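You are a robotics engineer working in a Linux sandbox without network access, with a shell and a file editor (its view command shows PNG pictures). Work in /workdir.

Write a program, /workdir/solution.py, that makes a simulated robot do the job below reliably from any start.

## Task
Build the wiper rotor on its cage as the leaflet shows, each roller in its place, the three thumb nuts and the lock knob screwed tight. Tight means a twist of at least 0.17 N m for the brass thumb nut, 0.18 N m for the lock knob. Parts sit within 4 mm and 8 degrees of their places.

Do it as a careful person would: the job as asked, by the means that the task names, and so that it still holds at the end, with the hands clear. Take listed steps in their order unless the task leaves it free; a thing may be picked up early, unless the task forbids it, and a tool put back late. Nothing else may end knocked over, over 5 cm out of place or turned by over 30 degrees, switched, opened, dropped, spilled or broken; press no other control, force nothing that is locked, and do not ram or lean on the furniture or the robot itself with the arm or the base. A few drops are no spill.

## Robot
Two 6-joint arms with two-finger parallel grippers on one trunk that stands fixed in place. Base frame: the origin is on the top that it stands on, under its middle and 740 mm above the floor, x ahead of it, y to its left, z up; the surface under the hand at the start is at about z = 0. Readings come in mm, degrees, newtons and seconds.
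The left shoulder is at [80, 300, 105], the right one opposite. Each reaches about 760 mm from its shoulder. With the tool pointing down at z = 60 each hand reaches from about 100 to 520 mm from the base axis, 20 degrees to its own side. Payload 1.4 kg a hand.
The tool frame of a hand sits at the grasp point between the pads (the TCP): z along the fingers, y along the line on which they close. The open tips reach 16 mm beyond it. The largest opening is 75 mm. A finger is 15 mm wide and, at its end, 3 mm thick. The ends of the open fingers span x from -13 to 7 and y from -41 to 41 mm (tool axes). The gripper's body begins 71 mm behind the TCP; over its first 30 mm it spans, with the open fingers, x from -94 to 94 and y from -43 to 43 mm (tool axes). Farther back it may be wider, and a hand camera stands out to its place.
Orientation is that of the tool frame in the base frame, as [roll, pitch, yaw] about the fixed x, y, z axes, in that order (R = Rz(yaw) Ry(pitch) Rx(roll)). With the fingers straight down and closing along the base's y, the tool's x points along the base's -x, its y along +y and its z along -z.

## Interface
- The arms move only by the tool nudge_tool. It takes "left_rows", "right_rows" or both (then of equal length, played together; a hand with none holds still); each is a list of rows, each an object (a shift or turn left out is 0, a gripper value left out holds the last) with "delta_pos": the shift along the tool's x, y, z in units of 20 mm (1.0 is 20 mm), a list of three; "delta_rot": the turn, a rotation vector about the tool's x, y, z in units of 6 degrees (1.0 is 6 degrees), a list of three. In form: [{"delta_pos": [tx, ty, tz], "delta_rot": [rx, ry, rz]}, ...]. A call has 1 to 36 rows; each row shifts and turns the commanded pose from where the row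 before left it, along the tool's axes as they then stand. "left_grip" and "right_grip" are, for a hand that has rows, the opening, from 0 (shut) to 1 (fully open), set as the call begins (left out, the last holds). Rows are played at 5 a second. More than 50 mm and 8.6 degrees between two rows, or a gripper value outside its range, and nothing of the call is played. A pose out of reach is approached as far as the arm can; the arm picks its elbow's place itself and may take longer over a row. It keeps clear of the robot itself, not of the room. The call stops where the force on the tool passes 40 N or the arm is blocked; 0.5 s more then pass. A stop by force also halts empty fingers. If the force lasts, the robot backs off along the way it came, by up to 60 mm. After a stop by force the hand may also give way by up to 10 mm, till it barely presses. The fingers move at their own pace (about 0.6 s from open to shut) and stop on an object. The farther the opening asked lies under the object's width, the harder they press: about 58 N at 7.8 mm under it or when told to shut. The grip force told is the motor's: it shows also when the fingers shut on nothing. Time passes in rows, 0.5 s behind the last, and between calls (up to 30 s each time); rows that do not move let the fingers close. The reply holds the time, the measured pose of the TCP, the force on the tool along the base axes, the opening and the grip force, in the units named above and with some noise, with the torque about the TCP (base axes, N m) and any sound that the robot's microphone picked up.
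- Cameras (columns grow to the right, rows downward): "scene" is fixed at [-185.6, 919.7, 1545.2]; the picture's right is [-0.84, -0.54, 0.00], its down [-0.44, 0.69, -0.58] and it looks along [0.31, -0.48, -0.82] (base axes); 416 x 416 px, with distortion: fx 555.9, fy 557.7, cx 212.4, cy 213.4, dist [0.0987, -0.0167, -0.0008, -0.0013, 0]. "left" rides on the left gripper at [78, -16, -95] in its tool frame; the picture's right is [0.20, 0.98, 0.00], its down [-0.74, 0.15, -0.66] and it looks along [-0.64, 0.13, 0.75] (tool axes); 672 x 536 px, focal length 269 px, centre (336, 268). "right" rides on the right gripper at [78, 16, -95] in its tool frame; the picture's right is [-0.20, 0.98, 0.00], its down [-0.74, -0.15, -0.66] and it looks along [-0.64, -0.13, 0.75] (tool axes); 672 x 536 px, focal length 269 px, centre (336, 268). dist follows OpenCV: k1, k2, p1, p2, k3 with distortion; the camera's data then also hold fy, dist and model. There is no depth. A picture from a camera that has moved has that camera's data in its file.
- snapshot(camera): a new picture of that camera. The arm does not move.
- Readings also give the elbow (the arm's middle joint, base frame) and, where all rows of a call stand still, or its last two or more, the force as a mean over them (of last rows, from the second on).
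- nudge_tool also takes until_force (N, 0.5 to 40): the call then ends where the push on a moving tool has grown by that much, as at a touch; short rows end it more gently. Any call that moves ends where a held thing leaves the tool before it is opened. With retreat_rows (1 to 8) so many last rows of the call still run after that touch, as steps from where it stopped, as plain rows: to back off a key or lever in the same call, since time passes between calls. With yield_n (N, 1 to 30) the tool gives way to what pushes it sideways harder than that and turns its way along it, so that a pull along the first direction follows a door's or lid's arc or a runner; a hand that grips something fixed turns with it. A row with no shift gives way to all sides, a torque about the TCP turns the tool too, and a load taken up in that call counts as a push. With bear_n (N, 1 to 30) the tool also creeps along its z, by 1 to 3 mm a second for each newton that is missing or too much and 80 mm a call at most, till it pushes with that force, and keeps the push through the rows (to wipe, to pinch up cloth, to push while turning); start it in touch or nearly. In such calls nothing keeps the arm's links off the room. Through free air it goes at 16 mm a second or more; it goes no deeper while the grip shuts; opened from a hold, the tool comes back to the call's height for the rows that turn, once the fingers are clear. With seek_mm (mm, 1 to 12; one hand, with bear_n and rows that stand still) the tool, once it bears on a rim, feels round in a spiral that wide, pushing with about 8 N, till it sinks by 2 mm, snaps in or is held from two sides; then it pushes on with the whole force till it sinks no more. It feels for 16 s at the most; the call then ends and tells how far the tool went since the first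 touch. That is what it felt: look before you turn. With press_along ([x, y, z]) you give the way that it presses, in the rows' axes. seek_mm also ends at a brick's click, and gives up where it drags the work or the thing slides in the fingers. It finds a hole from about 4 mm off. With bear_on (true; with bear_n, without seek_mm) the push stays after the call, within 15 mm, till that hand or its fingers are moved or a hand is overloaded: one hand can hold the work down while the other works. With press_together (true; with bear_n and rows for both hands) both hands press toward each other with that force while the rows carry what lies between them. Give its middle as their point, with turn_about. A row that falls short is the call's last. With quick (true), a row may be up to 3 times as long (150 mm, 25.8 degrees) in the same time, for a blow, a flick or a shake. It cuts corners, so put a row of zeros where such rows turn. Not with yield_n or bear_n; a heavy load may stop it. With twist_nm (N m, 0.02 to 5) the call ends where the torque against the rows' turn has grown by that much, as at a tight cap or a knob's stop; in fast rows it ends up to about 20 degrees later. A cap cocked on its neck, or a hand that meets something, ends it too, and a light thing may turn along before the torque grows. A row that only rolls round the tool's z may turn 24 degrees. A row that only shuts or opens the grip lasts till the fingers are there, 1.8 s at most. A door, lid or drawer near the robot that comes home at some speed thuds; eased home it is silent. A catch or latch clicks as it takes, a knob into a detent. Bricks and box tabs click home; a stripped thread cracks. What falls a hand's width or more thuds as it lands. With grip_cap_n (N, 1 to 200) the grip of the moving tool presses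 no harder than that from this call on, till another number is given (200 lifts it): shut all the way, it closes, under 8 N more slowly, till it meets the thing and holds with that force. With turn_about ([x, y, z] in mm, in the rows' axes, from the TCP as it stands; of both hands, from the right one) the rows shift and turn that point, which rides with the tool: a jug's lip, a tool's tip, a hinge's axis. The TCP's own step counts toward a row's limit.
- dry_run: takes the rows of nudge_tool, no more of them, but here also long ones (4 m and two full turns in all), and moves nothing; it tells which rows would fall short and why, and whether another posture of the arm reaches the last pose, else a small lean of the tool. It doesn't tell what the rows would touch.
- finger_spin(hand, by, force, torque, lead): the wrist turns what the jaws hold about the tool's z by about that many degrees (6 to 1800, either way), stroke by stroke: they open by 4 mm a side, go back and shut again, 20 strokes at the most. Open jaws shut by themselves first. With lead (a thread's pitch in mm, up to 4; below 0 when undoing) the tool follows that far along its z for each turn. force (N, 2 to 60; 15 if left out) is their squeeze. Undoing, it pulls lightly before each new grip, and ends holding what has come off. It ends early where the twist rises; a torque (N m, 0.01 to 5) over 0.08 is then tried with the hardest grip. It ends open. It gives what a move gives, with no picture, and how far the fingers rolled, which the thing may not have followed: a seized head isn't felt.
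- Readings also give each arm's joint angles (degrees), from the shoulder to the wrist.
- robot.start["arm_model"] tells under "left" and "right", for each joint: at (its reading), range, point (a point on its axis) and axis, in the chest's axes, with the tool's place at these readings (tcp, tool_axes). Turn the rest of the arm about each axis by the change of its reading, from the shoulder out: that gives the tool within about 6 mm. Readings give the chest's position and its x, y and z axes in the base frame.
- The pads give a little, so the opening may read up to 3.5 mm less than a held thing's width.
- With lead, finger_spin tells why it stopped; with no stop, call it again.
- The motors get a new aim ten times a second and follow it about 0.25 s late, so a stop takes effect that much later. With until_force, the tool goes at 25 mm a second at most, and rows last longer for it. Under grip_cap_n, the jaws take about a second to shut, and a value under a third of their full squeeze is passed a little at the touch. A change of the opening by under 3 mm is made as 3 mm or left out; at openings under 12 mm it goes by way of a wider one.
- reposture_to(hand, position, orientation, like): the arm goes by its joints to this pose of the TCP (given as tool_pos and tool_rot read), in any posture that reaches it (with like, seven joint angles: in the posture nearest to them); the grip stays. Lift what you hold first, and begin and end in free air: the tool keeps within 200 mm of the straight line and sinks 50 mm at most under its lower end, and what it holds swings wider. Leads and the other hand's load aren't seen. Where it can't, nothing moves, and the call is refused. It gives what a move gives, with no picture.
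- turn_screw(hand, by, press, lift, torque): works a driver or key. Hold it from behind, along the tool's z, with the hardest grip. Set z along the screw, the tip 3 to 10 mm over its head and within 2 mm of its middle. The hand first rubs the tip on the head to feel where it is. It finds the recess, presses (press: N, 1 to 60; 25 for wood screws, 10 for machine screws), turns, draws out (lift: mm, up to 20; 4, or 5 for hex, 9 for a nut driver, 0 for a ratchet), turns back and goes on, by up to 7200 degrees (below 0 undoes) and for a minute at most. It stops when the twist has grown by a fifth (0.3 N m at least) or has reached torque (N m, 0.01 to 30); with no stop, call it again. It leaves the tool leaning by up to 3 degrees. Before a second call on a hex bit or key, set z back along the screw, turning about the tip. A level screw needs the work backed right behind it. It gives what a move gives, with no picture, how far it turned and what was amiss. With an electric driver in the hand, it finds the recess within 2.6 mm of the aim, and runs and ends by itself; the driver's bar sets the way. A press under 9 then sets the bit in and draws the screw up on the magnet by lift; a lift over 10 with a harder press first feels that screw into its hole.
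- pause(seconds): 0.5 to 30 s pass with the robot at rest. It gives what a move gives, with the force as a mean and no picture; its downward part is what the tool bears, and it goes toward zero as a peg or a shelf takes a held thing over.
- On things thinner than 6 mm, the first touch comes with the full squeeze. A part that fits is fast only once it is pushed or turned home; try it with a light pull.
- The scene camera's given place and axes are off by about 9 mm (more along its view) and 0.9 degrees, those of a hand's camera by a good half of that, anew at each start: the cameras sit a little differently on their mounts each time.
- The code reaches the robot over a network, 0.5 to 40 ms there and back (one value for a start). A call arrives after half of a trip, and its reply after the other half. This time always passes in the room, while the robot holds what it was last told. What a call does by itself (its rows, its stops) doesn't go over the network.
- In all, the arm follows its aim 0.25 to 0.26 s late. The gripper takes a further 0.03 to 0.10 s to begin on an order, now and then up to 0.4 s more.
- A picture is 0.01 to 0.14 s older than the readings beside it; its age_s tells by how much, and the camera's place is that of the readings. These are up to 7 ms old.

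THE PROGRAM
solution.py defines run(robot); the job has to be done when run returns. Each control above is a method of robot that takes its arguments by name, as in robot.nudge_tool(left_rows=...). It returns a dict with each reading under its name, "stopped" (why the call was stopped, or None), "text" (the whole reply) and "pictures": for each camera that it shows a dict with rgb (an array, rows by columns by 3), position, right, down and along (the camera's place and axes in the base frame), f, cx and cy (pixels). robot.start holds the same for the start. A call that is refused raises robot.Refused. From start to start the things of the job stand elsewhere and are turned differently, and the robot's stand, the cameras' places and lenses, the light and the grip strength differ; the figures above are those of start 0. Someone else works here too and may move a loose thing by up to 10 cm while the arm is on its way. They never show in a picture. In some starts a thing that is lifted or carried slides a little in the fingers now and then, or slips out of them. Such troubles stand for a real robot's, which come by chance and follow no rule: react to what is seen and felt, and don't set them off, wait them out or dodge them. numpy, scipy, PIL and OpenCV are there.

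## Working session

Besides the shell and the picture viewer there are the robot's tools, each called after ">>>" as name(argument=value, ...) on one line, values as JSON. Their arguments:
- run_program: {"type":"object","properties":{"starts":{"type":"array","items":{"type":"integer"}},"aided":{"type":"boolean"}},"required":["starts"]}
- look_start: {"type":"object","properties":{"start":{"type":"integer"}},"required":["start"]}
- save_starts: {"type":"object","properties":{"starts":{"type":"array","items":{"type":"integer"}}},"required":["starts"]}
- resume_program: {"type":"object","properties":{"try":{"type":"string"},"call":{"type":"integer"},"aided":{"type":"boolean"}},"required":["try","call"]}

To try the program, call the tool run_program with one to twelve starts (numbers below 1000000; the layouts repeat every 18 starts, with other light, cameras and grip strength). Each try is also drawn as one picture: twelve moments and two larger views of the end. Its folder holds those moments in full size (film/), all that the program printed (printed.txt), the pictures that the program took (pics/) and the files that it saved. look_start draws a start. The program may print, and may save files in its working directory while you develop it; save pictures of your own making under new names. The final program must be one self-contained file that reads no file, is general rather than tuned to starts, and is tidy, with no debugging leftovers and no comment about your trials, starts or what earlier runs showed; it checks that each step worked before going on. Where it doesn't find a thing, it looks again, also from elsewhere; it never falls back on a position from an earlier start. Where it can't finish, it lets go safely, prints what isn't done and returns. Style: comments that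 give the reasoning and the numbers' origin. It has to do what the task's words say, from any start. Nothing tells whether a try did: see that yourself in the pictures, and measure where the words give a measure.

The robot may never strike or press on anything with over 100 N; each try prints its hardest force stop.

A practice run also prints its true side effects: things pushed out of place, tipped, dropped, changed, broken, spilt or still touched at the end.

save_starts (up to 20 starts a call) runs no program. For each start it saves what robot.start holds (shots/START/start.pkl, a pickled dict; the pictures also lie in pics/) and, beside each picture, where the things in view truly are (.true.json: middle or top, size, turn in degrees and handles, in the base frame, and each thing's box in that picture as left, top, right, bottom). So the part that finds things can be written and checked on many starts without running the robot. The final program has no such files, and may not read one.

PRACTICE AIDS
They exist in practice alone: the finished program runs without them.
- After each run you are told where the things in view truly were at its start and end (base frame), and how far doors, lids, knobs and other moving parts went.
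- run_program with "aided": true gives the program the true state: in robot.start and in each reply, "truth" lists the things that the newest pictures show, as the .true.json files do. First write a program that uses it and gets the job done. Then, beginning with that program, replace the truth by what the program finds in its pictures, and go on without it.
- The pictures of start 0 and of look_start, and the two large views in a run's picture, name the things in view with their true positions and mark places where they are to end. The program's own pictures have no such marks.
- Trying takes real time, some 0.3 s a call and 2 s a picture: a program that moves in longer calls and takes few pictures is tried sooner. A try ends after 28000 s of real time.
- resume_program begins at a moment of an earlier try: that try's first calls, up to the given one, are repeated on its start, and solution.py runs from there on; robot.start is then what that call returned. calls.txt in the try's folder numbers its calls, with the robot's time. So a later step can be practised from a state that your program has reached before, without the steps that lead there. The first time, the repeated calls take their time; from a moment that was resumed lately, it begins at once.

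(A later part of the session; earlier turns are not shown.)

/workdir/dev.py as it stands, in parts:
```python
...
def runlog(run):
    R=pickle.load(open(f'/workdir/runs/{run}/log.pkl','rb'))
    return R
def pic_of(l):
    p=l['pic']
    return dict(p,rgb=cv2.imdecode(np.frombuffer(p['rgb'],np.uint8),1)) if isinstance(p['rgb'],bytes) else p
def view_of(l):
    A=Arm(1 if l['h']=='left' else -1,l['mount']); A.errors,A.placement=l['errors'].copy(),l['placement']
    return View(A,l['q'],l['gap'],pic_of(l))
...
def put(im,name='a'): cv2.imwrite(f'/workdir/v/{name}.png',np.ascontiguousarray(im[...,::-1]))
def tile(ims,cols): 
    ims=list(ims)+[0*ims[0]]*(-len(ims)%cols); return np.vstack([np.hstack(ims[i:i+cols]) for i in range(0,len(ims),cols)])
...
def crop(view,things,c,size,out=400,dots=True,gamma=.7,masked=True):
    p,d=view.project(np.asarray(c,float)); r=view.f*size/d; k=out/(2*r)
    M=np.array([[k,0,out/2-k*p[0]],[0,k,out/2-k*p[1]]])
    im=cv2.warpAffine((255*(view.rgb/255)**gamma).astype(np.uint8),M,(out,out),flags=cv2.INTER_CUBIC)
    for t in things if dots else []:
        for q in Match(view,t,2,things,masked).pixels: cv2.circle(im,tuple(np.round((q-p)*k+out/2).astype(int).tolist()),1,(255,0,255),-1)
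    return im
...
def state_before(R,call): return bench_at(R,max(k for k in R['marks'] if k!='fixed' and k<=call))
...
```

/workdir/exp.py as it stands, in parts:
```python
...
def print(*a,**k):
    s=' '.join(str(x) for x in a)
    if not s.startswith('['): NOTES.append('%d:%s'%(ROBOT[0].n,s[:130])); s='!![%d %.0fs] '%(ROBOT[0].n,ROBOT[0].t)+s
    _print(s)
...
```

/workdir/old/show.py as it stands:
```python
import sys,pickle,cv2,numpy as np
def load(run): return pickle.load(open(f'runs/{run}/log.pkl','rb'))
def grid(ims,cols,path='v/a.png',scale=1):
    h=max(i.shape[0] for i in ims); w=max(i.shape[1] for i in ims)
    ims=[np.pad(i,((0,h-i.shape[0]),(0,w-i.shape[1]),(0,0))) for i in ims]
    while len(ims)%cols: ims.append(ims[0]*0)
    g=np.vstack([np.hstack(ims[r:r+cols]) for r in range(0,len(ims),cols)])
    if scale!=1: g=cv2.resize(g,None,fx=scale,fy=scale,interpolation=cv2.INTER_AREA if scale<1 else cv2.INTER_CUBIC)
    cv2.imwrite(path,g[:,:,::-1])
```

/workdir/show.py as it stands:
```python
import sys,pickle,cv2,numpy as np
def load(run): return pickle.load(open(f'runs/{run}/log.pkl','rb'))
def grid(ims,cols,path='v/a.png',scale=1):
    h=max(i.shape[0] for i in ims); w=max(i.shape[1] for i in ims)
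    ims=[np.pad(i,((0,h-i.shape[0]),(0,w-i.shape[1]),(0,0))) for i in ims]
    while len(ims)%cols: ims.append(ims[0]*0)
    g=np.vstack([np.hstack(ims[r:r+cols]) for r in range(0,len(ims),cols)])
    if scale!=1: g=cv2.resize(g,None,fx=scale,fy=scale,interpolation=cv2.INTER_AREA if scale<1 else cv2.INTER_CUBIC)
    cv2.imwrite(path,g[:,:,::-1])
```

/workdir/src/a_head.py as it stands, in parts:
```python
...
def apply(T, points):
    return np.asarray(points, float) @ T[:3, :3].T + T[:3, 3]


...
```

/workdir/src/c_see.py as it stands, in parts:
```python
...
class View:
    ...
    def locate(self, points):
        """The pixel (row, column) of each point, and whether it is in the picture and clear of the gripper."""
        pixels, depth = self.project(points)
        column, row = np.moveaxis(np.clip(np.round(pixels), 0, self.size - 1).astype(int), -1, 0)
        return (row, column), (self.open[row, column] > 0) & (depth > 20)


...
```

```bash
cd /workdir; cat dev.py hooks.py exp.py build.py
```

```text
# loads the program's sources into the caller's namespace, with helpers for offline work
import glob,pickle,sys,os,time
for _f in sorted(glob.glob('/workdir/src/*.py')): exec(compile(open(_f).read(),_f,'exec'))
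from show import load
from scipy.spatial.transform import Rotation as Rot
np.set_printoptions(precision=2,suppress=True,linewidth=220)
def read_T(r,h): return pose(r[h+'_tool_pos'],Rot.from_euler('xyz',r[h+'_tool_rot'],degrees=True).as_matrix())
def cam_T(pic): return pose(pic['position'],np.array([pic['right'],pic['down'],pic['along']]).T)
def old_views(run,h,tags):
    L=[l for l in load(run) if l['cam']==h]
    A=Arm(1 if h=='left' else -1,inv(read_T(L[0]['r'],h))@cam_T(L[0]['pic']))
    return A,{t:[View(A,A.read_joints(read_T(l['r'],h)),l['r'][h+'_finger_gap'],l['pic']) for l in L if l['tag']==t] for t in tags}
def paint(view,things,k=2,masked=True,gamma=.8,mask=False):
    im=cv2.resize((255*(view.rgb/255)**gamma).astype(np.uint8),None,fx=k,fy=k,interpolation=cv2.INTER_CUBIC)
    if mask:
        cs=cv2.findContours(cv2.resize(view.open,None,fx=k,fy=k),cv2.RETR_LIST,cv2.CHAIN_APPROX_NONE)[0]; cv2.drawContours(im,cs,-1,(0,255,255),1)
    for t in things:
        for p in Match(view,t,2,things,masked).pixels: cv2.circle(im,tuple(np.round((p+.5)*k-.5).astype(int).tolist()),1,(255,0,255),-1)
    return im
def runlog(run):
    R=pickle.load(open(f'/workdir/runs/{run}/log.pkl','rb'))
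    return R
def pic_of(l):
    p=l['pic']
    return dict(p,rgb=cv2.imdecode(np.frombuffer(p['rgb'],np.uint8),1)) if isinstance(p['rgb'],bytes) else p
def view_of(l):
    A=Arm(1 if l['h']=='left' else -1,l['mount']); A.errors,A.placement=l['errors'].copy(),l['placement']
    return View(A,l['q'],l['gap'],pic_of(l))
def kind_named(n): return [k for k in KINDS if k.name==n][0]
def LOG_(*a): print(*a)
def put(im,name='a'): cv2.imwrite(f'/workdir/v/{name}.png',np.ascontiguousarray(im[...,::-1]))
def tile(ims,cols): 
    ims=list(ims)+[0*ims[0]]*(-len(ims)%cols); return np.vstack([np.hstack(ims[i:i+cols]) for i in range(0,len(ims),cols)])
def embed_marks(*pairs):
    out=[]
    for run,call in pairs:
        M=runlog(run)['marks']; out.append(dict(M[call],fixed=M['fixed']))
    embed(out)
def replay(run,tags=None,fresh=False):
    "views of a run, per hand, with arms as last logged (or uncalibrated)"
    L=runlog(run)['log']; arms={}; V={'left':[],'right':[]}
    for l in L:
        A=arms[l['h']]=Arm(1 if l['h']=='left' else -1,l['mount'])
        if not fresh: A.errors,A.placement=l['errors'].copy(),l['placement']
    for n,l in enumerate(L):
        if tags is None or l['tag'] in tags:
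            v=View(arms[l['h']],l['q'],l['gap'],pic_of(l)); v.n=n; v.tag=l['tag']; v.truth=l['truth']; V[l['h']].append(v)
    return arms,V
def calibrated(run):
    f=f'/workdir/v/cal_{run}.pkl'; A,V=replay(run,('round',),fresh=True)
    if os.path.exists(f):
        for h,(e,p,sl) in pickle.load(open(f,'rb')).items():
            A[h].errors,A[h].placement=e,p
            for v,s in zip(V[h],sl): v.update(s)
        return A,V
    for h in V:
        place_arm(A[h],V[h]); calibrate_on_edges(A[h],V[h],[],PLATE,[],(6,5,4,3)); calibrate_on_edges(A[h],V[h],[v for v in V[h] if v.gap>70],JIG,[],(4,3,3,2,2))
    pickle.dump({h:(A[h].errors,A[h].placement,[v.slack for v in V[h]]) for h in V},open(f,'wb'))
    return A,V
def truths(run):
    "every thing that the run's pictures showed, by first sighting"
    out=[]
    for l in runlog(run)['log']:
        for t in l['truth'] or []:
            if not any(t['name']==o['name'] and np.linalg.norm(np.subtract(t['centre'],o['centre']))<8 for o in out): out.append(t)
    return out
def embed(obj,path='/workdir/state.py'):
    import base64,zlib
    open(path,'w').write('import base64,zlib,pickle\nSTATE=pickle.loads(zlib.decompress(base64.b64decode("%s")))\n'%base64.b64encode(zlib.compress(pickle.dumps(obj))).decode())
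def fit_model(fn,p,spread,T,views,free=(3,3,.2,.2,.2,5),reaches=(6,5,4,3,3,2,2,2)):
    "fits a parametric shape and its pose to several views"
    names=list(p); x=np.array([p[k] for k in names],float); x0=x.copy(); sp=np.array([spread.get(k,2) for k in names]); T0=T
    mk=lambda x: fn(**dict(zip(names,x)))
    for reach in reaches:
        n=len(x); E=Equations(n+6+6*len(views)); E.expect(np.arange(n),x0-x,sp); E.expect(n+np.arange(6),between(T,T0),free)
        th=Thing('x',mk(x),T); alt=[mk(x+1e-4*e) for e in np.eye(n)]; ag=[]
        for i,v in enumerate(views):
            si=n+6+6*i+np.arange(6); E.expect(si,-v.slack,SLACK*1.5)
            m=Match(v,th,reach); eye=apply(inv(T),v.eye); o=th.shape.outline(eye)[:,:3]
            if not len(m.points): continue
            k=cKDTree(apply(T,o)).query(m.points)[1]
            J=np.array([((((a.outline(eye)[:,:3]-o)[k]/1e-4)@T[:3,:3].T)*m.gradient).sum(1) if len(a.outline(eye))==len(o) else 0*k for a in alt]).T
            E.add(np.r_[np.arange(n+6),si],np.c_[J,m.rows(T[:3,3]),-m.rows(v.eye)],m.offset,m.weights()*4); ag.append(round(m.agreement()/len(m.points),2))
        s=E.solve(); x=x+s[:n]; T=twisted(T,s[n:n+6])
        for i,v in enumerate(views): v.update(v.slack+s[n+6+6*i:n+12+6*i])
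    print({k:round(float(a),2) for k,a in zip(names,x)},'at',T[:3,3],rvec(T),ag)
    return Thing('x',mk(x),T)
def crop(view,things,c,size,out=400,dots=True,gamma=.7,masked=True):
    p,d=view.project(np.asarray(c,float)); r=view.f*size/d; k=out/(2*r)
    M=np.array([[k,0,out/2-k*p[0]],[0,k,out/2-k*p[1]]])
    im=cv2.warpAffine((255*(view.rgb/255)**gamma).astype(np.uint8),M,(out,out),flags=cv2.INTER_CUBIC)
    for t in things if dots else []:
        for q in Match(view,t,2,things,masked).pixels: cv2.circle(im,tuple(np.round((q-p)*k+out/2).astype(int).tolist()),1,(255,0,255),-1)
    return im
RUNS={int(r.split('start')[1]):r for r in ['007_start0','007_start15','007_start17']+[f'008_start{i}' for i in (2,3,4,5,6)]+[f'012_start{i}' for i in (1,7,8,9,10,11,12,13,14,16)]}
RUNS=dict(sorted(RUNS.items()))
def kind_of(name): return [k for k in KINDS if k.name in name][0] if any(k.name in name for k in KINDS) else None
def world_truth(run,A):
    "true parts in the world frame, by the mean of both arms' idea of the base"
    out=[]
    for t in truths(run):
        k=kind_of(t['name'])
        if k: out.append((k,apply(base_of(A),t['centre'])*[1,1,0],t))
    return out
def base_of(A):
    l,r=[apply(A[h].foot(),A[h].shoulder) for h in ('left','right')]; R=rmat(Z*(heading(l-r)-90))
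    return pose((l+r)/2*[1,1,0]-R@[60,0,0],R)
def found_parts(s): return [[k for k in KINDS if k.name==n][0].at(T) for n,T in pickle.load(open(f'/workdir/v/parts{s}.pkl','rb'))]
def mosaic(views,low,high,z=10,cell=1.):
    P=Patch.__new__(Patch); P.CELL=cell; P.__init__(low,high); acc=0; n=0
    for v in views:
        m=P.from_above(v,v.open,z)[...,None]*1./(np.sqrt((P.x-v.eye[0])**2+(P.y-v.eye[1])**2+v.eye[2]**2)[...,None]/300)**8
        acc=acc+m*np.dstack([P.from_above(v,np.ascontiguousarray(v.rgb[...,c]*MAT_COLOUR[c]/v.mat[c]),z) for c in range(3)]); n=n+m
    return np.clip(acc/(n+1e-9),0,255).astype(np.uint8)[::-1,::-1].copy()
class H:
    def __init__(s,name,arm): s.name=name; s.arm=arm; s.q=PARKED.copy(); s.gap=75
def crop2(view,part,hiders,c,size,out=330,masked=True,extra=()):
    im=crop(view,[],c,size,out); p,d=view.project(np.asarray(c,float)); k=out/(2*view.f*size/d)
    for t,col in [(part,(255,0,255))]+[(e,(0,255,255)) for e in extra]:
        m=Match(view,t,2,hiders,masked)
        for q,o,s in zip(m.pixels,m.offset,m.strength): cv2.circle(im,tuple(np.round((q-p)*k+out/2).astype(int).tolist()),1,col if abs(o)<1 and s>.3 else (255,255,0),-1)
    return im
def held_at(l): return kind_named(l['held'][0]).at(l['held'][1].copy())
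def regauge(R,call,size=32,out=400):
    "replays the gauge whose picture was this call"
    l=[l for l in R['log'] if l['call']==call][0]; v=view_of(l); b=bench_at(R,max(k for k in R['marks'] if k!='fixed' and k<=call))
    h=[h for h in b.hands if h.name==l['h']][0]; h.q=l['q']; h.gap=l['gap']; h.held=held_at(l); h.look=lambda: v
    gauge(b,h); part=h.held.kind.at(h.tool@h.held.T); hid=[JIG]+b.mounted+[part,Gripper(v.tool,v.gap)]
    return crop2(v,part,hid,part.at+Z*min(0,part.kind.height/2-6),size,out,masked=False,extra=[ROD_TIPS])
class FH(Hand):
    def __init__(s,name,arm,q=PARKED): s.name=name; s.arm=arm; s.q=q.copy(); s.aim=q.copy(); s.lag=np.zeros(6); s.gap=s.opening=75; s.held=None; s.rows=0; s.refused=[]
    def allowed(s,goals): return min(from_robot(s.arm,q,s.opening) for q in goals)>-4
    def play(s,goals,opening=None,**k):
        s.q=goals[-1].copy(); s.aim=s.q+s.lag; s.rows+=len(goals)
        if opening is not None: s.gap=s.opening=opening
def bench_at(R,call=None):
    M=R['marks']; S=M[call or min(k for k in M if k!='fixed')]; b=Bench.__new__(Bench); b.hands=[]
    for n,d in zip(('left','right'),S['hands']):
        A=Arm(1 if n=='left' else -1,d['mount']); A.errors,A.placement=d['errors'],d['placement']; h=FH(n,A,d['q']); h.gap=d['gap']; h.opening=d['opening']; b.hands.append(h)
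        h.held=kind_named(d['held'][0][0]).at(d['held'][0][1]) if d['held'] else None
    b.active=b.hands[0]; b.doubted=[]; b.base=S['base']; b.fixed=[p/4 for p in M['fixed']]; b.loose,b.mounted=[[kind_named(n).at(T) for n,T in S[k]] for k in ('loose','mounted')]
    return b
def layout(s):
    "a bench with fake hands for a surveyed layout"
    f=f'/workdir/v/bench{s}.pkl'
    if not os.path.exists(f):
        A,V=calibrated(RUNS[s]); b=Bench.__new__(Bench); b.hands=[FH(h,A[h]) for h in ('left','right')]; b.base=base_frame(b.hands)
        fixed=fixed_points(V['left']+V['right'],b.table(),b.base,found_parts(s))
        pickle.dump(([(A[h].told_mount,A[h].errors,A[h].placement) for h in ('left','right')],fixed),open(f,'wb'))
    arms,fixed=pickle.load(open(f,'rb')); b=Bench.__new__(Bench); b.hands=[]
    for n,side,(m,e,p) in zip(('left','right'),(1,-1),arms):
        A=Arm(side,m); A.errors,A.placement=e,p; b.hands.append(FH(n,A))
    b.base=base_frame(b.hands); b.fixed=fixed; b.loose=found_parts(s); b.mounted=[]; b.active=b.hands[0]; b.doubted=[]; b.chance=np.random.default_rng(0)
    return b
def state_before(R,call): return bench_at(R,max(k for k in R['marks'] if k!='fixed' and k<=call))
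def shot(R,call): return [l for l in R['log'] if l['call']==call][0]
# ---- development only
import pickle,time,os,base64,zlib
np.set_printoptions(precision=2,suppress=True,linewidth=220)
LOG=[]; TAG=['']; WALL={}; ROBOT=[None]; MARKS={}
def LOG_(*a): print('[%d %.0fs]'%(ROBOT[0].n,ROBOT[0].t),*[round(x,2) if isinstance(x,float) else x for x in a])
def look(self):
    r=self.robot.snapshot(camera=self.name); pic=r['pictures'][self.name]
    v=View(self.arm,self.q,self.gap,pic)
    LOG.append(dict(h=self.name,q=self.q,gap=self.gap,tag=TAG[0],aim=self.aim.copy(),t=self.reply['t'],call=ROBOT[0].n,truth=r.get('truth'),errors=self.arm.errors.copy(),placement=self.arm.placement,mount=self.arm.told_mount,
        held=self.held and (self.held.kind.name,self.held.T.copy()),pic=dict(rgb=cv2.imencode('.png',np.asarray(pic['rgb'],np.uint8))[1].tobytes(),f=pic['f'],cx=pic['cx'],cy=pic['cy'])))
    v.n=len(LOG)-1
    return v
Hand.look=look
def save(**k): pickle.dump(dict(log=LOG,marks=MARKS,**k),open('log.pkl','wb'))
class Timed:
    def __init__(s,r): s.r=r; s.start=r.start; s.Refused=r.Refused; WALL['t0']=time.time(); s.n=0; s.t=0; ROBOT[0]=s; s.truth=None
    def fake(s):
        s.start=dict(s.start,pictures={h:dict(position=np.zeros(3),right=X,down=Y,along=Z) for h in ('left','right')}); return s
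    def __getattr__(s,n):
        f=getattr(s.r,n)
        def g(**k):
            t=time.time(); s.n+=1; o=f(**k); [print('SOUND',o[x]) for x in o if 'sound' in x or 'heard' in x]; WALL[n]=WALL.get(n,0)+time.time()-t; s.t=o.get('t',s.t); s.truth=o.get('truth') or s.truth; return o
        return g
def wall(): print('wall %.0f cpu %.0f'%(time.time()-WALL['t0'],time.process_time()),{k:round(v) for k,v in WALL.items() if k!='t0'})
def things_out(ps): return [(p.kind.name,p.T.copy()) for p in ps]
def things_in(ps): return [[k for k in KINDS if k.name==n][0].at(T) for n,T in ps]
def mark(b,name,**extra):
    "keeps all that a resumed try needs"
    if 'fixed' not in MARKS: MARKS['fixed']=[np.round(p*4).astype(np.int16) for p in b.fixed]
    MARKS[ROBOT[0].n]=dict(name=name,call=ROBOT[0].n,base=b.base,loose=things_out(b.loose),mounted=things_out(b.mounted),extra=extra,
        hands=[dict(errors=h.arm.errors.copy(),placement=h.arm.placement,mount=h.arm.told_mount,aim=h.aim.copy(),lag=h.lag.copy(),opening=h.opening,q=h.q.copy(),gap=h.gap,held=things_out([h.held] if h.held else [])) for h in b.hands])
    LOG_('MARK',name)
def restore(robot):
    "the embedded state whose postures are those of robot.start"
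    class Stub(Hand):
        def note(s,r):
            if 'left_tool_pos' in r: Hand.note(s,r)
    robot.fake(); b=Bench(robot)
    S=min(STATE,key=lambda S:sum(span(h.q,d['q']) for h,d in zip(b.hands,S['hands']))+abs(S.get('t',0)-robot.start['t'])*('t' in S))
    b.base=S['base']; b.loose=things_in(S['loose']); b.mounted=things_in(S['mounted']); b.fixed=[p/4 for p in S['fixed']]; robot.n=S['call']; robot.t=robot.start['t']
    for h,d in zip(b.hands,S['hands']):
        h.arm.errors,h.arm.placement,h.arm.told_mount,h.aim,h.lag,h.opening=d['errors'],d['placement'],d['mount'],d['aim'],d['lag'],d['opening']
        h.held=(things_in(d['held'])+[None])[0]
    print('restored',S['name'],S['call'],[round(span(h.q,d['q']),1) for h,d in zip(b.hands,S['hands'])])
    return b,S
def tr(name): return [(t['centre'],t['yaw'],t['tilt'],t['foot_top_z']) for t in ROBOT[0].truth or [] if name in t['name'] and t['foot_top_z'][0]>16]
job=run; NOTES=[]; _print=print
def print(*a,**k):
    s=' '.join(str(x) for x in a)
    if not s.startswith('['): NOTES.append('%d:%s'%(ROBOT[0].n,s[:130])); s='!![%d %.0fs] '%(ROBOT[0].n,ROBOT[0].t)+s
    _print(s)
def BEGIN_(b,step): TAG[0]=step.name; mark(b,step.name)
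def STROKE_(hand,step,why,deg,turned,z):
    if why or turned<150: LOG_('stroke',round(deg),round(turned),z,'gap',hand.gap,'tz',twist_about(hand,step.seat[:3,3]),why and why[:70])
def run(robot):
    TAG[0]='round'
    try: job(Timed(robot))
    finally:
        save(); _print('-'*2400); _print('\n'.join(NOTES[-8:])); _print('t',round(ROBOT[0].t),'wall %.0f cpu %.0f'%(time.time()-WALL['t0'],time.process_time()))
import glob,sys
s=''.join(open(f).read() for f in sorted(glob.glob('/workdir/src/*.py')))
s=s.rstrip()+'\n'
for f in sys.argv[1:]: s+='\n\n'+open(f).read()
compile(s,'solution.py','exec'); open('/workdir/solution.py','w').write(s); print(len(s.split('\n')),'lines')

import symtable,builtins,ast,re
top=symtable.symtable(s,'s','exec'); known={x.get_name() for x in top.get_symbols() if x.is_assigned() or x.is_imported() or x.is_namespace()}|set(dir(builtins))
def walk(t):
    for x in t.get_symbols():
        if x.is_global() and x.is_referenced() and x.get_name() not in known: print('UNDEFINED',x.get_name(),'in',t.get_name())
    for c in t.get_children(): walk(c)
walk(top)
if len(sys.argv)==1:
    for n in ast.walk(ast.parse(s)):
        if isinstance(n,(ast.FunctionDef,ast.ClassDef)) and len(re.findall(r'\b'+n.name+r'\b',s))<2 and n.name not in('run','__init__'): print('UNUSED',n.name)
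```

```bash
cd /workdir; for s in 19 22 24; do echo == $s; awk '/MARK the drive spider/{f=1} f' runs/021_start$s/printed.txt | cut -c1-220 | head -24; done
```

```text
== 19
[300 776s] MARK the drive spider on the rods
[300 776s] way right 2.64 30.0 0.0 [ 264.52 -292.66    0.67] None
[303 789s] pick fit drive spider 0.76 1.0 [ 0.41 -0.61  1.03  0.   -0.    0.26]
[306 796s] shut 17.2 [-0.4   0.12 -0.48] [-0.31 -0.12  0.31] None
[309 806s] gauge 0.84 0.84 [ 0.27  0.32 -0.01  0.1   0.09  0.15] [ 0.35  0.3   0.59 -0.18  0.19 -0.  ]
[311 811s] lower -12.0 [  0.97  -0.57 -12.28  -0.26  -0.07  -0.34] [1.9 2.7 0.4]
[312 812s] lowest 1.81 0.0 [2.1 1.3 0.6]
[316 818s] seen 0.24 17.44
[319 830s] seen 0.14 -0.15
[321 835s] seen 0.15 -0.41
!![362 968s] Trouble with the drive spider on the rods: not to be found: drive spider
!![362 968s] Trouble with the drive spider on the rods: none is known to be on the table
[364 977s] seen 0.13 -0.25
[366 982s] seen 0.12 -0.48
[369 994s] seen 0.29 10.23
!![407 1105s] SOUND thud
!![407 1107s] Trouble with the drive spider on the rods: the right arm was stopped: stopped in row 6 (right hand): the held thing left the tool; the commanded pose is now the measured one
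!![407 1107s] Trouble with the drive spider on the rods: none is known to be on the table
[409 1114s] seen 0.16 12.49
[411 1119s] seen 0.29 5.03
[414 1132s] seen 0.19 12.57
[419 1151s] way right 5.16 30.0 0.0 [ 469.22 -253.58    0.64] None
[421 1158s] pick fit drive spider 0.82 1.0 [ 0.23 -0.17  0.62 -0.    0.    0.15]
[424 1165s] shut 17.2 [-0.85  0.22 -0.68] [-0.03 -0.16  1.43] None
== 22
[333 916s] MARK the drive spider on the rods
[333 916s] way right 4.02 30.0 0.0 [ 235.97 -373.49    0.73] None
[336 930s] pick fit drive spider 0.8 1.0 [ 0.59 -0.24  1.14  0.   -0.    0.11]
[339 937s] shut 17.0 [-0.62 -0.54  0.24] [-0.98  0.38  0.95] None
[342 946s] gauge 0.43 0.86 [-0.93 -0.61 -5.91  0.2  -0.4  -1.71] [ 0.52 -0.    0.37 -0.09  0.22  0.05]
[344 957s] gauge 0.89 0.89 [ 0.2   0.16 -0.15  0.05 -0.32 -0.13] [ 0.31 -0.21  0.53 -0.09  0.22  0.09]
[346 962s] lower -12.0 [  0.7   -0.48 -12.79  -0.04  -0.03  -0.24] [ 1.6  0.6 -1.3]
[347 962s] lowest 1.03 0.0 [ 0.5 -0.1  1.2]
[351 968s] seen 0.32 20.06
[353 972s] seen 0.16 16.97
[356 985s] seen 0.14 2.47
!![399 1111s] Trouble with the drive spider on the rods: not to be found: drive spider
!![399 1111s] Trouble with the drive spider on the rods: none is known to be on the table
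[401 1120s] seen 0.1 7.52
[404 1132s] seen 0.26 2.11
[406 1137s] seen 0.17 6.97
!![447 1246s] Trouble with the drive spider on the rods: not to be found: drive spider
!![447 1246s] Trouble with the drive spider on the rods: none is known to be on the table
[449 1254s] seen 0.24 15.75
[451 1259s] seen 0.13 12.65
[454 1272s] seen 0.13 7.53
!![496 1386s] Trouble with the drive spider on the rods: not to be found: drive spider
!![496 1386s] Gave up: the drive spider on the rods could not be mounted.  Not done: the drive spider on the rods; the thumb nut on the green rod; the thumb nut on the red rod; the thumb nut on the yellow rod; the spread
----------------------------------------------------------------------------------------------------------------------------------------------------------------------------------------------------------------------------
== 24
[289 809s] MARK the drive spider on the rods
[289 809s] way right 3.47 30.0 0.0 [ 526.59 -420.14    1.  ] None
[292 822s] pick fit drive spider 0.82 1.0 [-0.72 -0.33  1.07  0.    0.   -0.01]
[295 830s] shut 17.0 [ 0.19 -0.01  3.87] [-0.87 -0.06  0.2 ] None
[298 839s] gauge 0.89 0.89 [-0.22 -0.36  0.39 -0.06  0.1   0.02] [ 0.31 -0.15  1.   -0.1   0.22 -0.02]
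[300 843s] lower -12.0 [  0.23   0.43 -11.57  -0.44   0.22  -0.04] [ 0.5  1.5 -1.8]
[301 844s] lowest 1.63 0.0 [-0.2  0.5 -0.7]
[305 850s] seen 0.29 17.25
[308 862s] seen 0.09 7.25
[310 866s] seen 0.15 -0.27
!![353 1006s] Trouble with the drive spider on the rods: not to be found: drive spider
!![353 1006s] Trouble with the drive spider on the rods: none is known to be on the table
[355 1015s] seen 0.09 -0.18
[358 1028s] seen 0.25 7.14
[360 1032s] seen 0.18 9.1
!![401 1140s] Trouble with the drive spider on the rods: not to be found: drive spider
!![401 1140s] Trouble with the drive spider on the rods: none is known to be on the table
[403 1149s] seen 0.28 14.85
[406 1161s] seen 0.09 -0.4
[408 1165s] seen 0.14 0.13
!![450 1284s] Trouble with the drive spider on the rods: not to be found: drive spider
!![450 1284s] Gave up: the drive spider on the rods could not be mounted.  Not done: the drive spider on the rods; the thumb nut on the green rod; the thumb nut on the red rod; the thumb nut on the yellow rod; the spread
----------------------------------------------------------------------------------------------------------------------------------------------------------------------------------------------------------------------------
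101:Trouble with the short roller in layer 1 of the yellow rod: it is no longer where it was
```

```bash
cd /workdir; for s in 23 29; do echo == $s; awk '/MARK the drive spider/{f=1} f' runs/021_start$s/printed.txt | cut -c1-220 | head -20; done; ls runs/021_start23 runs/021_start23/film; grep -n -A12 "MARK the drive spider" runs/019_start7/printed.txt | cut -c1-200
```

```text
== 23
[283 733s] MARK the drive spider on the rods
[283 733s] way left 1.86 36.0 0.0 [ 309.78 -205.89    0.53] None
[285 740s] pick fit drive spider 0.81 1.0 [-0.15 -0.31  1.12 -0.    0.   -0.14]
[288 748s] shut 17.0 [-0.57 -0.34  5.75] [0.36 0.1  0.83] None
[291 758s] gauge 0.83 0.83 [ 0.15 -0.21 -0.14  0.01  0.03  0.06] [-0.07 -0.59  0.38  0.17  0.21  0.17]
[293 762s] lower -12.0 [ -0.35  -0.88 -12.65  -0.04  -0.29   0.19] [ 1.9 -0.3 -0.6]
[294 763s] lowest 1.5 0.0 [0.9 1.3 2.1]
[298 769s] seen 0.23 19.99
[300 774s] seen 0.2 -0.11
!![303 778s] SOUND thud
!![303 781s] Trouble with the drive spider on the rods: the left arm was stopped: stopped in row 11 (left hand): the held thing left the tool; the commanded pose is now the measured one
!![303 781s] Trouble with the drive spider on the rods: none is known to be on the table
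[305 785s] seen 0.16 0.2
[307 790s] seen 0.36 12.55
!![348 913s] Trouble with the drive spider on the rods: not to be found: drive spider
!![348 913s] Trouble with the drive spider on the rods: none is known to be on the table
[350 921s] seen 0.34 -0.27
[352 926s] seen 0.12 12.09
!![394 1054s] Trouble with the drive spider on the rods: not to be found: drive spider
!![394 1054s] Trouble with the drive spider on the rods: none is known to be on the table
== 29
[280 691s] MARK the drive spider on the rods
[280 691s] way right 5.85 30.0 0.0 [ 248.06 -613.23   -0.27] None
[282 698s] pick fit drive spider 0.84 0.98 [ 0.1   0.48  1.41  0.    0.   -0.13]
[285 705s] shut 17.2 [-0.94  1.52  0.09] [-0.62  0.71  0.48] None
[288 714s] gauge 0.82 0.82 [-0.03 -0.06  0.01  0.04  0.55 -0.21] [ 0.17  0.24  0.82 -0.02  0.28 -0.01]
[290 719s] lower -12.0 [  0.1    0.01 -12.37  -0.13  -0.06  -0.12] [3.2 0.  0.9]
[291 720s] lowest 1.55 0.0 [1.  0.1 0.9]
[295 725s] seen 0.23 19.91
[297 730s] seen 0.21 19.71
!![325 819s] SOUND thud
!![325 824s] Trouble with the drive spider on the rods: the right arm was stopped: stopped in row 20 (right hand): the held thing left the tool; the commanded pose is now the measured one
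!![325 824s] Trouble with the drive spider on the rods: none is known to be on the table
[328 834s] seen 0.23 12.53
[330 838s] seen 0.17 12.45
!![365 929s] Trouble with the drive spider on the rods: not to be found: drive spider
!![365 929s] Trouble with the drive spider on the rods: none is known to be on the table
[368 943s] seen 0.22 7.38
[370 947s] seen 0.18 -0.33
!![412 1073s] Trouble with the drive spider on the rods: not to be found: drive spider
!![412 1073s] Trouble with the drive spider on the rods: none is known to be on the table
runs/021_start23:
calls.txt
film
film.png
log.pkl
pics
printed.txt
solution.py

runs/021_start23/film:
00_0s.png
01_40s.png
02_74s.png
03_121s.png
04_181s.png
05_291s.png
06_370s.png
07_509s.png
08_633s.png
09_871s.png
10_1025s.png
11_1194s.png
```

```bash
cd /workdir; export OMP_NUM_THREADS=1; sed -n '308,320p' runs/021_start19/calls.txt | cut -c1-330; cat > t1.py <<'E'
from dev import *
R=runlog('021_start19')
ims=[]
for l in R['log']:
    if 309<=l['call']<=321:
        print(l['call'],l['gap'],[(t['name'],t['centre'],t['tilt']) for t in l['truth'] or [] if 'spider' in t['name']])
        ims.append(pic_of(l)['rgb'])
put(tile(ims,2))
E
python3 t1.py
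```

```text
308 806.1 s nudge_tool
309 806.4 s snapshot
310 808.9 s nudge_tool
311 810.7 s nudge_tool
312 811.7 s nudge_tool
313 813.4 s nudge_tool
314 814.5 s nudge_tool
315 817.5 s nudge_tool
316 817.6 s snapshot
317 824.0 s nudge_tool
318 830.1 s nudge_tool
319 830.3 s snapshot
320 834.6 s nudge_tool
309 17.2 [('drive spider', [370.0, 19.0, 222.0], 2)]
316 11.2 [('drive spider', [351.0, -21.0, 233.0], 6)]
319 0.0 [('drive spider', [186.0, -506.0, 214.0], 15)]
321 0.0 [('drive spider', [186.0, -506.0, 214.0], 15)]
```

View /workdir/v/a.png

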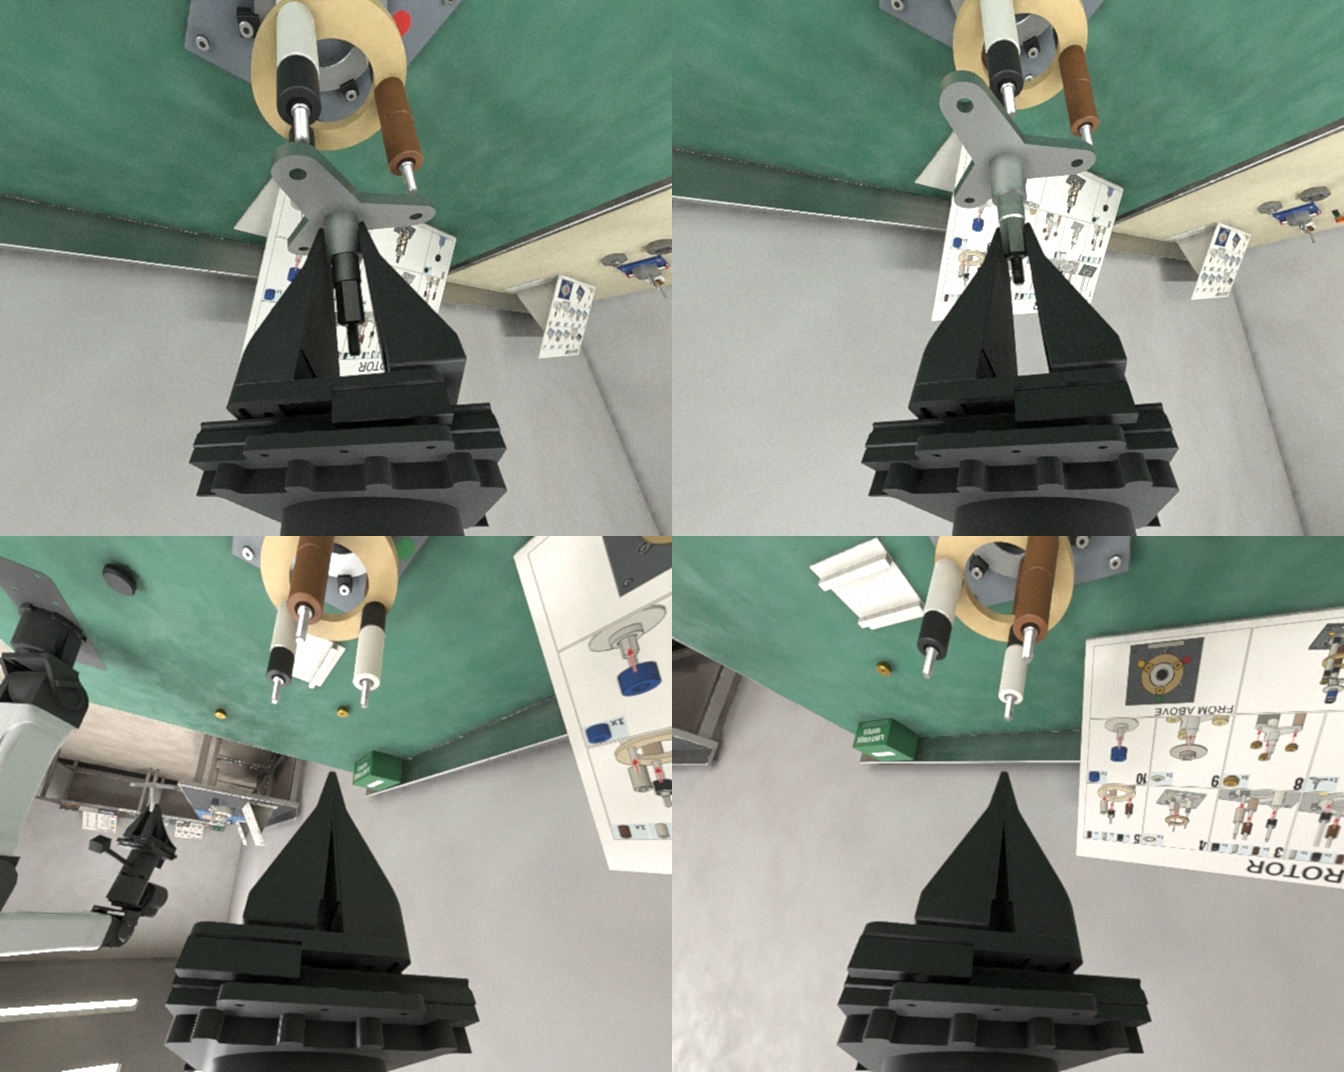

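```bash
cd /workdir; export OMP_NUM_THREADS=1; cat > t1.py <<'E'
from dev import *
ims=[]
for run,c0 in (('021_start23',304),('021_start29',326)):
    R=runlog(run); b=state_before(R,c0)
    seen=[]
    for l in R['log']:
        if l['call']>=c0:
            for t in l['truth'] or []:
                if 'spider' in t['name']:
                    v=view_of(l); c=apply(b.base,t['centre'])
                    if v.locate(c)[1]: seen.append((np.linalg.norm(v.eye-c),l['call'],v,c,t))
        if len(seen)>12: break
    seen.sort(key=lambda x:x[0]); print(seen[0][4])
    for d,call,v,c,t in seen[:4]:
        print(call,d,v.eye,c); ims.append(crop(v,[],c,70,330))
    ims+= [0*ims[0]]*(-len(ims)%4)
put(tile(ims,4))
E
python3 t1.py; for s in 21 26; do echo == $s; grep -n '!!' runs/021_start$s/printed.txt | cut -c1-200 | head -14; done
```

```text
{'name': 'drive spider', 'centre': [267.0, 128.0, 12.0], 'size': [89.0, 79.0, 73.0], 'yaw': -144.0, 'tilt': 116, 'foot_top_z': [-57.0, 82.0]}
354 175.7154823888507 [-62.73  85.07 160.74] [-116.8     8.73   12.  ]
316 223.6887077810232 [-159.16 -150.59  163.19] [-116.8     8.73   12.  ]
309 225.43041413742742 [-219.12  -56.38  202.02] [-116.8     8.73   12.  ]
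318 238.22863992749618 [-289.94  -45.41  166.42] [-116.8     8.73   12.  ]
{'name': 'drive spider', 'centre': [144.0, -720.0, 11.0], 'size': [89.0, 79.0, 73.0], 'yaw': -122.0, 'tilt': 112, 'foot_top_z': [-56.0, 79.0]}
334 348.8375513448713 [-272.4  -237.21  160.83] [-213.73 -546.72   11.  ]
336 391.17437099571947 [-425.5  -275.4   196.89] [-213.73 -546.72   11.  ]
340 423.94110404822084 [-272.98 -427.19  413.4 ] [-213.73 -546.72   11.  ]
400 427.7187902048691 [-294.66 -428.02  413.87] [-213.73 -546.72   11.  ]
== 21
41:!![137 385s] SOUND thud
42:!![137 388s] Trouble with the medium roller in layer 2 of the green rod: the left arm was stopped: stopped in row 9 (left hand): the held thing left the tool; the commanded pose is now the measured
85:!![225 614s] Trouble with the short roller in layer 3 of the green rod: the left arm would come too near the robot's body
104:!![257 685s] Trouble with the medium roller in layer 4 of the red rod: no hand can get at a medium roller
105:!![257 685s] Trouble with the medium roller in layer 4 of the red rod: no hand can get at a medium roller
106:!![257 685s] Trouble with the medium roller in layer 4 of the red rod: no hand can get at a medium roller
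107:!![257 685s] Trouble with the medium roller in layer 4 of the red rod: no hand can get at a medium roller
108:!![257 685s] Trouble with the medium roller in layer 4 of the red rod: no hand can get at a medium roller
109:!![257 685s] Trouble with the medium roller in layer 4 of the red rod: no hand can get at a medium roller
110:!![257 685s] Trouble with the medium roller in layer 4 of the red rod: no hand can get at a medium roller
111:!![257 685s] Trouble with the medium roller in layer 4 of the red rod: no hand can get at a medium roller
112:!![257 685s] Trouble with the medium roller in layer 4 of the red rod: no hand can get at a medium roller
113:!![257 685s] Trouble with the medium roller in layer 4 of the red rod: no hand can get at a medium roller
114:!![257 685s] Trouble with the medium roller in layer 4 of the red rod: no hand can get at a medium roller
== 26
40:!![135 387s] Trouble with the medium roller in layer 2 of the green rod: it is no longer where it was
70:!![192 545s] Trouble with the medium roller in layer 3 of the red rod: it is no longer where it was
71:!![227 645s] Trouble with the medium roller in layer 3 of the red rod: not to be found: medium roller
75:!![237 675s] Trouble with the medium roller in layer 3 of the red rod: the fingers missed it
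79:!![251 718s] Trouble with the medium roller in layer 3 of the red rod: the left arm was stopped: left hand out of reach, approached as far as the arm can: row 2 (row 2: the arm would meet the robot
111:!![321 895s] Trouble with the medium roller in layer 4 of the red rod: the fingers missed it
112:!![322 902s] Trouble with the medium roller in layer 4 of the red rod: the right arm was stopped: right hand out of reach, approached as far as the arm can: row 19 (row 19: joint 4 at its end (1 i
113:!![322 902s] Trouble with the medium roller in layer 4 of the red rod: none is known to be on the table
114:!![361 1017s] Trouble with the medium roller in layer 4 of the red rod: not to be found: medium roller
115:!![361 1017s] Trouble with the medium roller in layer 4 of the red rod: none is known to be on the table
116:!![365 1030s] Trouble with the medium roller in layer 4 of the red rod: no hand can get at a medium roller
117:!![365 1030s] Trouble with the medium roller in layer 4 of the red rod: no hand can get at a medium roller
118:!![365 1030s] Trouble with the medium roller in layer 4 of the red rod: no hand can get at a medium roller
119:!![365 1030s] Trouble with the medium roller in layer 4 of the red rod: no hand can get at a medium roller
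```

View /workdir/v/a.png

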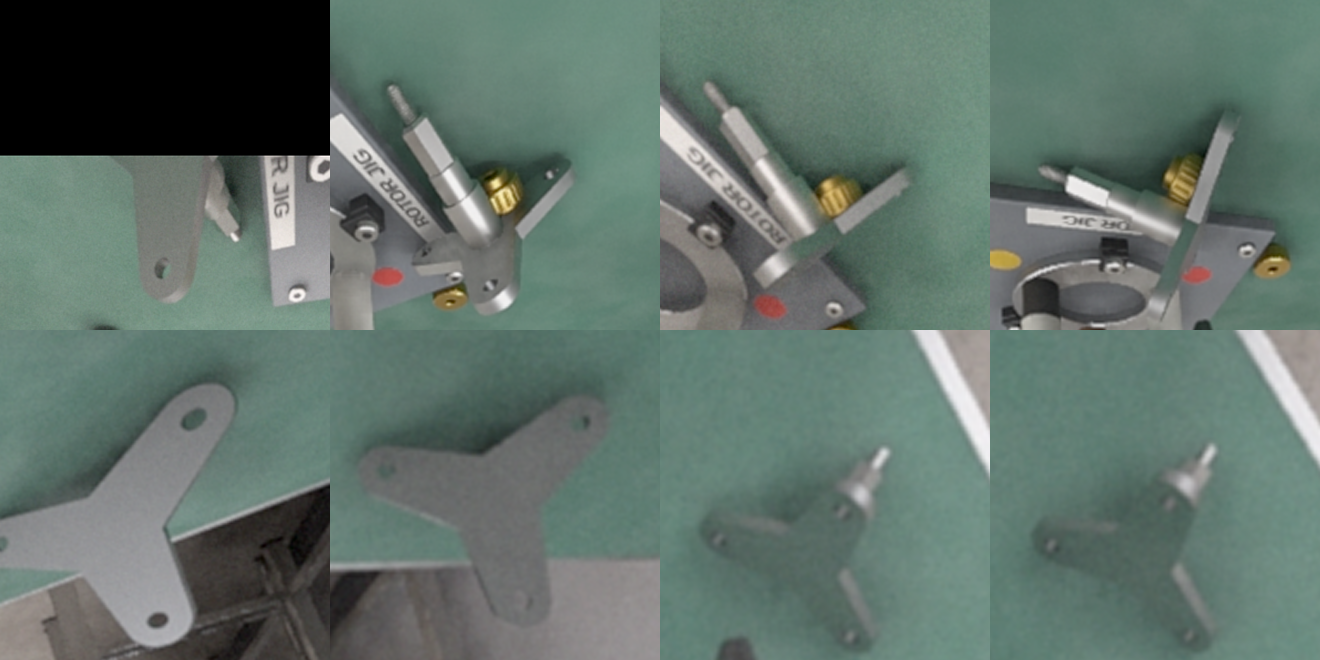

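```bash
cd /workdir; sed -n '36,52p' runs/021_start21/printed.txt | cut -c1-200; echo; sed -n '36,46p;66,120p' runs/021_start26/printed.txt | cut -c1-260 | grep -v 'lower\|lowest\|seen'
```

```text
[130 370s] seen 0.91 0.59
[130 370s] MARK the medium roller in layer 2 of the green rod
[130 370s] way left 1.53 30.0 0.0 [248.33 438.95  -0.69] None
[132 376s] pick fit medium roller 0.98 1.0 [ 1.71  0.97  0.11  0.   -0.    0.  ]
[135 383s] shut 18.3 [-0.46 -0.16  0.14] [ 0.09 -0.07  0.02] None
!![137 385s] SOUND thud
!![137 388s] Trouble with the medium roller in layer 2 of the green rod: the left arm was stopped: stopped in row 9 (left hand): the held thing left the tool; the commanded pose is now the measured on
[139 393s] seen 0.17 108.17
[141 399s] seen 0.14 85.22
[144 412s] seen 0.25 85.18
[149 432s] way left -2.74 30.0 0.0 [433.08 174.39   0.79] None
[151 441s] pick fit medium roller 0.9 1.0 [ 0.7  -0.58 -0.28  0.   -0.   -0.  ]
[154 448s] shut 17.9 [-0.69  0.06 -0.82] [ 0.42 -0.27  1.35] None
[157 455s] gauge 0.83 0.83 [ 0.79 -0.14  0.32  0.1  -0.3  -0.  ] [ 0.14 -0.98  0.6   0.12  0.16  0.13]
[159 459s] lower -12.0 [  0.29  -1.64 -11.15  -0.11  -0.13   0.08] [ 1.1 -1.   0.4]
[160 461s] lower -12.0 [ 0.53 -0.66 -6.92 -0.5  -0.82  0.27] [ 0.2  0.4 -0.8]
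[161 463s] lowest 1.84 27.78 [1.9 0.2 0. ]

[133 382s] MARK the medium roller in layer 2 of the green rod
[133 382s] way left 0.4 30.0 0.0 [182.43 270.5    0.07] None
[135 387s] pick fit medium roller 0.81 0.21 [ 0.17 -2.56 -0.08  0.    0.    0.  ]
!![135 387s] Trouble with the medium roller in layer 2 of the green rod: it is no longer where it was
[140 413s] way right -0.91 30.0 0.0 [560.11 -29.2    0.47] None
[142 423s] pick fit medium roller 0.95 1.0 [ 0.75  0.63 -0.13  0.   -0.   -0.  ]
[145 430s] shut 18.6 [-1.3  -0.36 -3.21] [1.05 0.27 0.42] None
[148 437s] gauge 0.84 0.84 [ 0.23 -0.12  1.29 -0.42 -1.53 -0.01] [ 0.37  0.24  0.59 -0.01  0.1  -0.03]
[189 531s] MARK the medium roller in layer 3 of the red rod
[189 531s] way left 1.35 30.0 0.0 [182.9  270.42   1.29] None
[192 545s] pick fit medium roller 0.87 0.25 [-0.52 -1.7  -0.35  0.    0.   -0.  ]
!![192 545s] Trouble with the medium roller in layer 3 of the red rod: it is no longer where it was
!![227 645s] Trouble with the medium roller in layer 3 of the red rod: not to be found: medium roller
[227 645s] way right -0.06 30.0 0.0 [ 15.63 198.11   0.34] None
[233 668s] pick fit medium roller 0.95 1.0 [ 1.63  0.8  -0.45  0.   -0.   -0.  ]
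[235 672s] shut 33.0 [-0.92 -0.19 12.13] [0.6 0.1 0.3] right hand out of reach, approached as far as the arm can: row 5 (row 5: the arm would meet the robot's body; short by 5.0 mm and 0.0 degrees)
!![237 675s] Trouble with the medium roller in layer 3 of the red rod: the fingers missed it
[241 689s] way left 0.62 30.0 0.0 [183.77 271.92   0.06] None
[247 711s] pick fit medium roller 0.91 1.0 [-0.37  0.48  0.13  0.    0.    0.  ]
[250 717s] shut 18.6 [ 0.05 -1.09  0.55] [0.01 0.1  0.23] None
!![251 718s] Trouble with the medium roller in layer 3 of the red rod: the left arm was stopped: left hand out of reach, approached as far as the arm can: row 2 (row 2: the arm would meet the robot's body; short by 6.0 mm and 0.0 degrees)
[254 726s] set down (np.float64(1.6356760173598186), np.float64(33.76200404470495)) [-1.2  0.1 -0.4]
[260 738s] way left 4.61 30.0 0.0 [350.38 458.26   1.43] None
[262 744s] pick fit medium roller 0.88 1.0 [ 0.51  0.72 -0.06  0.   -0.   -0.  ]
[265 751s] shut 18.6 [ 0.04 -0.83  0.07] [0.31 0.29 0.02] None
[268 759s] gauge 0.81 0.81 [ 1.07 -0.71  0.65 -0.24 -1.5   0.01] [-0.25 -0.8   0.05  0.09 -0.02  0.16]
[277 777s] MARK the short roller in layer 3 of the green rod
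[277 777s] way right -7.25 30.0 0.0 [328.45 -73.16   0.27] None
[280 791s] pick fit short roller 0.86 1.0 [ 1.13  2.23 -0.2   0.   -0.    0.  ]
[283 797s] shut 18.6 [-0.26 -0.32  0.84] [0.77 0.44 0.34] None
[286 805s] gauge 0.74 0.74 [ 0.48 -0.02  0.77  1.23 -0.94  0.01] [ 0.4   0.15  0.47 -0.14  0.13  0.  ]
[294 823s] MARK the long roller in layer 3 of the yellow rod
[294 823s] way left 3.13 30.0 0.0 [393.54 185.29   0.25] None
[297 839s] pick fit long roller 0.96 1.0 [ 2.14  0.87 -0.34 -0.   -0.   -0.  ]
[300 845s] shut 18.2 [ 0.07  0.23 -1.08] [-0.22 -0.02  1.06] None
[303 852s] gauge 0.82 0.82 [0.01 0.48 1.41 0.21 0.56 0.01] [-0.29 -0.89  0.34  0.12 -0.01  0.08]
[311 868s] MARK the medium roller in layer 4 of the red rod
[311 868s] way right 0.34 30.0 0.0 [ 15.99 198.69   0.4 ] None
[317 888s] pick fit medium roller 0.96 0.98 [ 1.55  0.23 -0.55  0.   -0.   -0.  ]
[319 893s] shut 33.0 [-0.71  0.66 19.84] [-0.9  0.2  0.4] right hand out of reach, approached as far as the arm can: row 4 (row 4: the arm would meet the robot's body; short by 6.0 mm and 0.0 degrees)
!![321 895s] Trouble with the medium roller in layer 4 of the red rod: the fingers missed it
!![322 902s] Trouble with the medium roller in layer 4 of the red rod: the right arm was stopped: right hand out of reach, approached as far as the arm can: row 19 (row 19: joint 4 at its end (1 is at the shoulder); short by 34.0 mm and 4.0 degrees)
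!![322 902s] Trouble with the medium roller in layer 4 of the red rod: none is known to be on the table
!![361 1017s] Trouble with the medium roller in layer 4 of the red rod: not to be found: medium roller
!![361 1017s] Trouble with the medium roller in layer 4 of the red rod: none is known to be on the table
!![365 1030s] Trouble with the medium roller in layer 4 of the red rod: no hand can get at a medium roller
!![365 1030s] Trouble with the medium roller in layer 4 of the red rod: no hand can get at a medium roller
!![365 1030s] Trouble with the medium roller in layer 4 of the red rod: no hand can get at a medium roller
!![365 1030s] Trouble with the medium roller in layer 4 of the red rod: no hand can get at a medium roller
!![365 1030s] Trouble with the medium roller in layer 4 of the red rod: no hand can get at a medium roller
```

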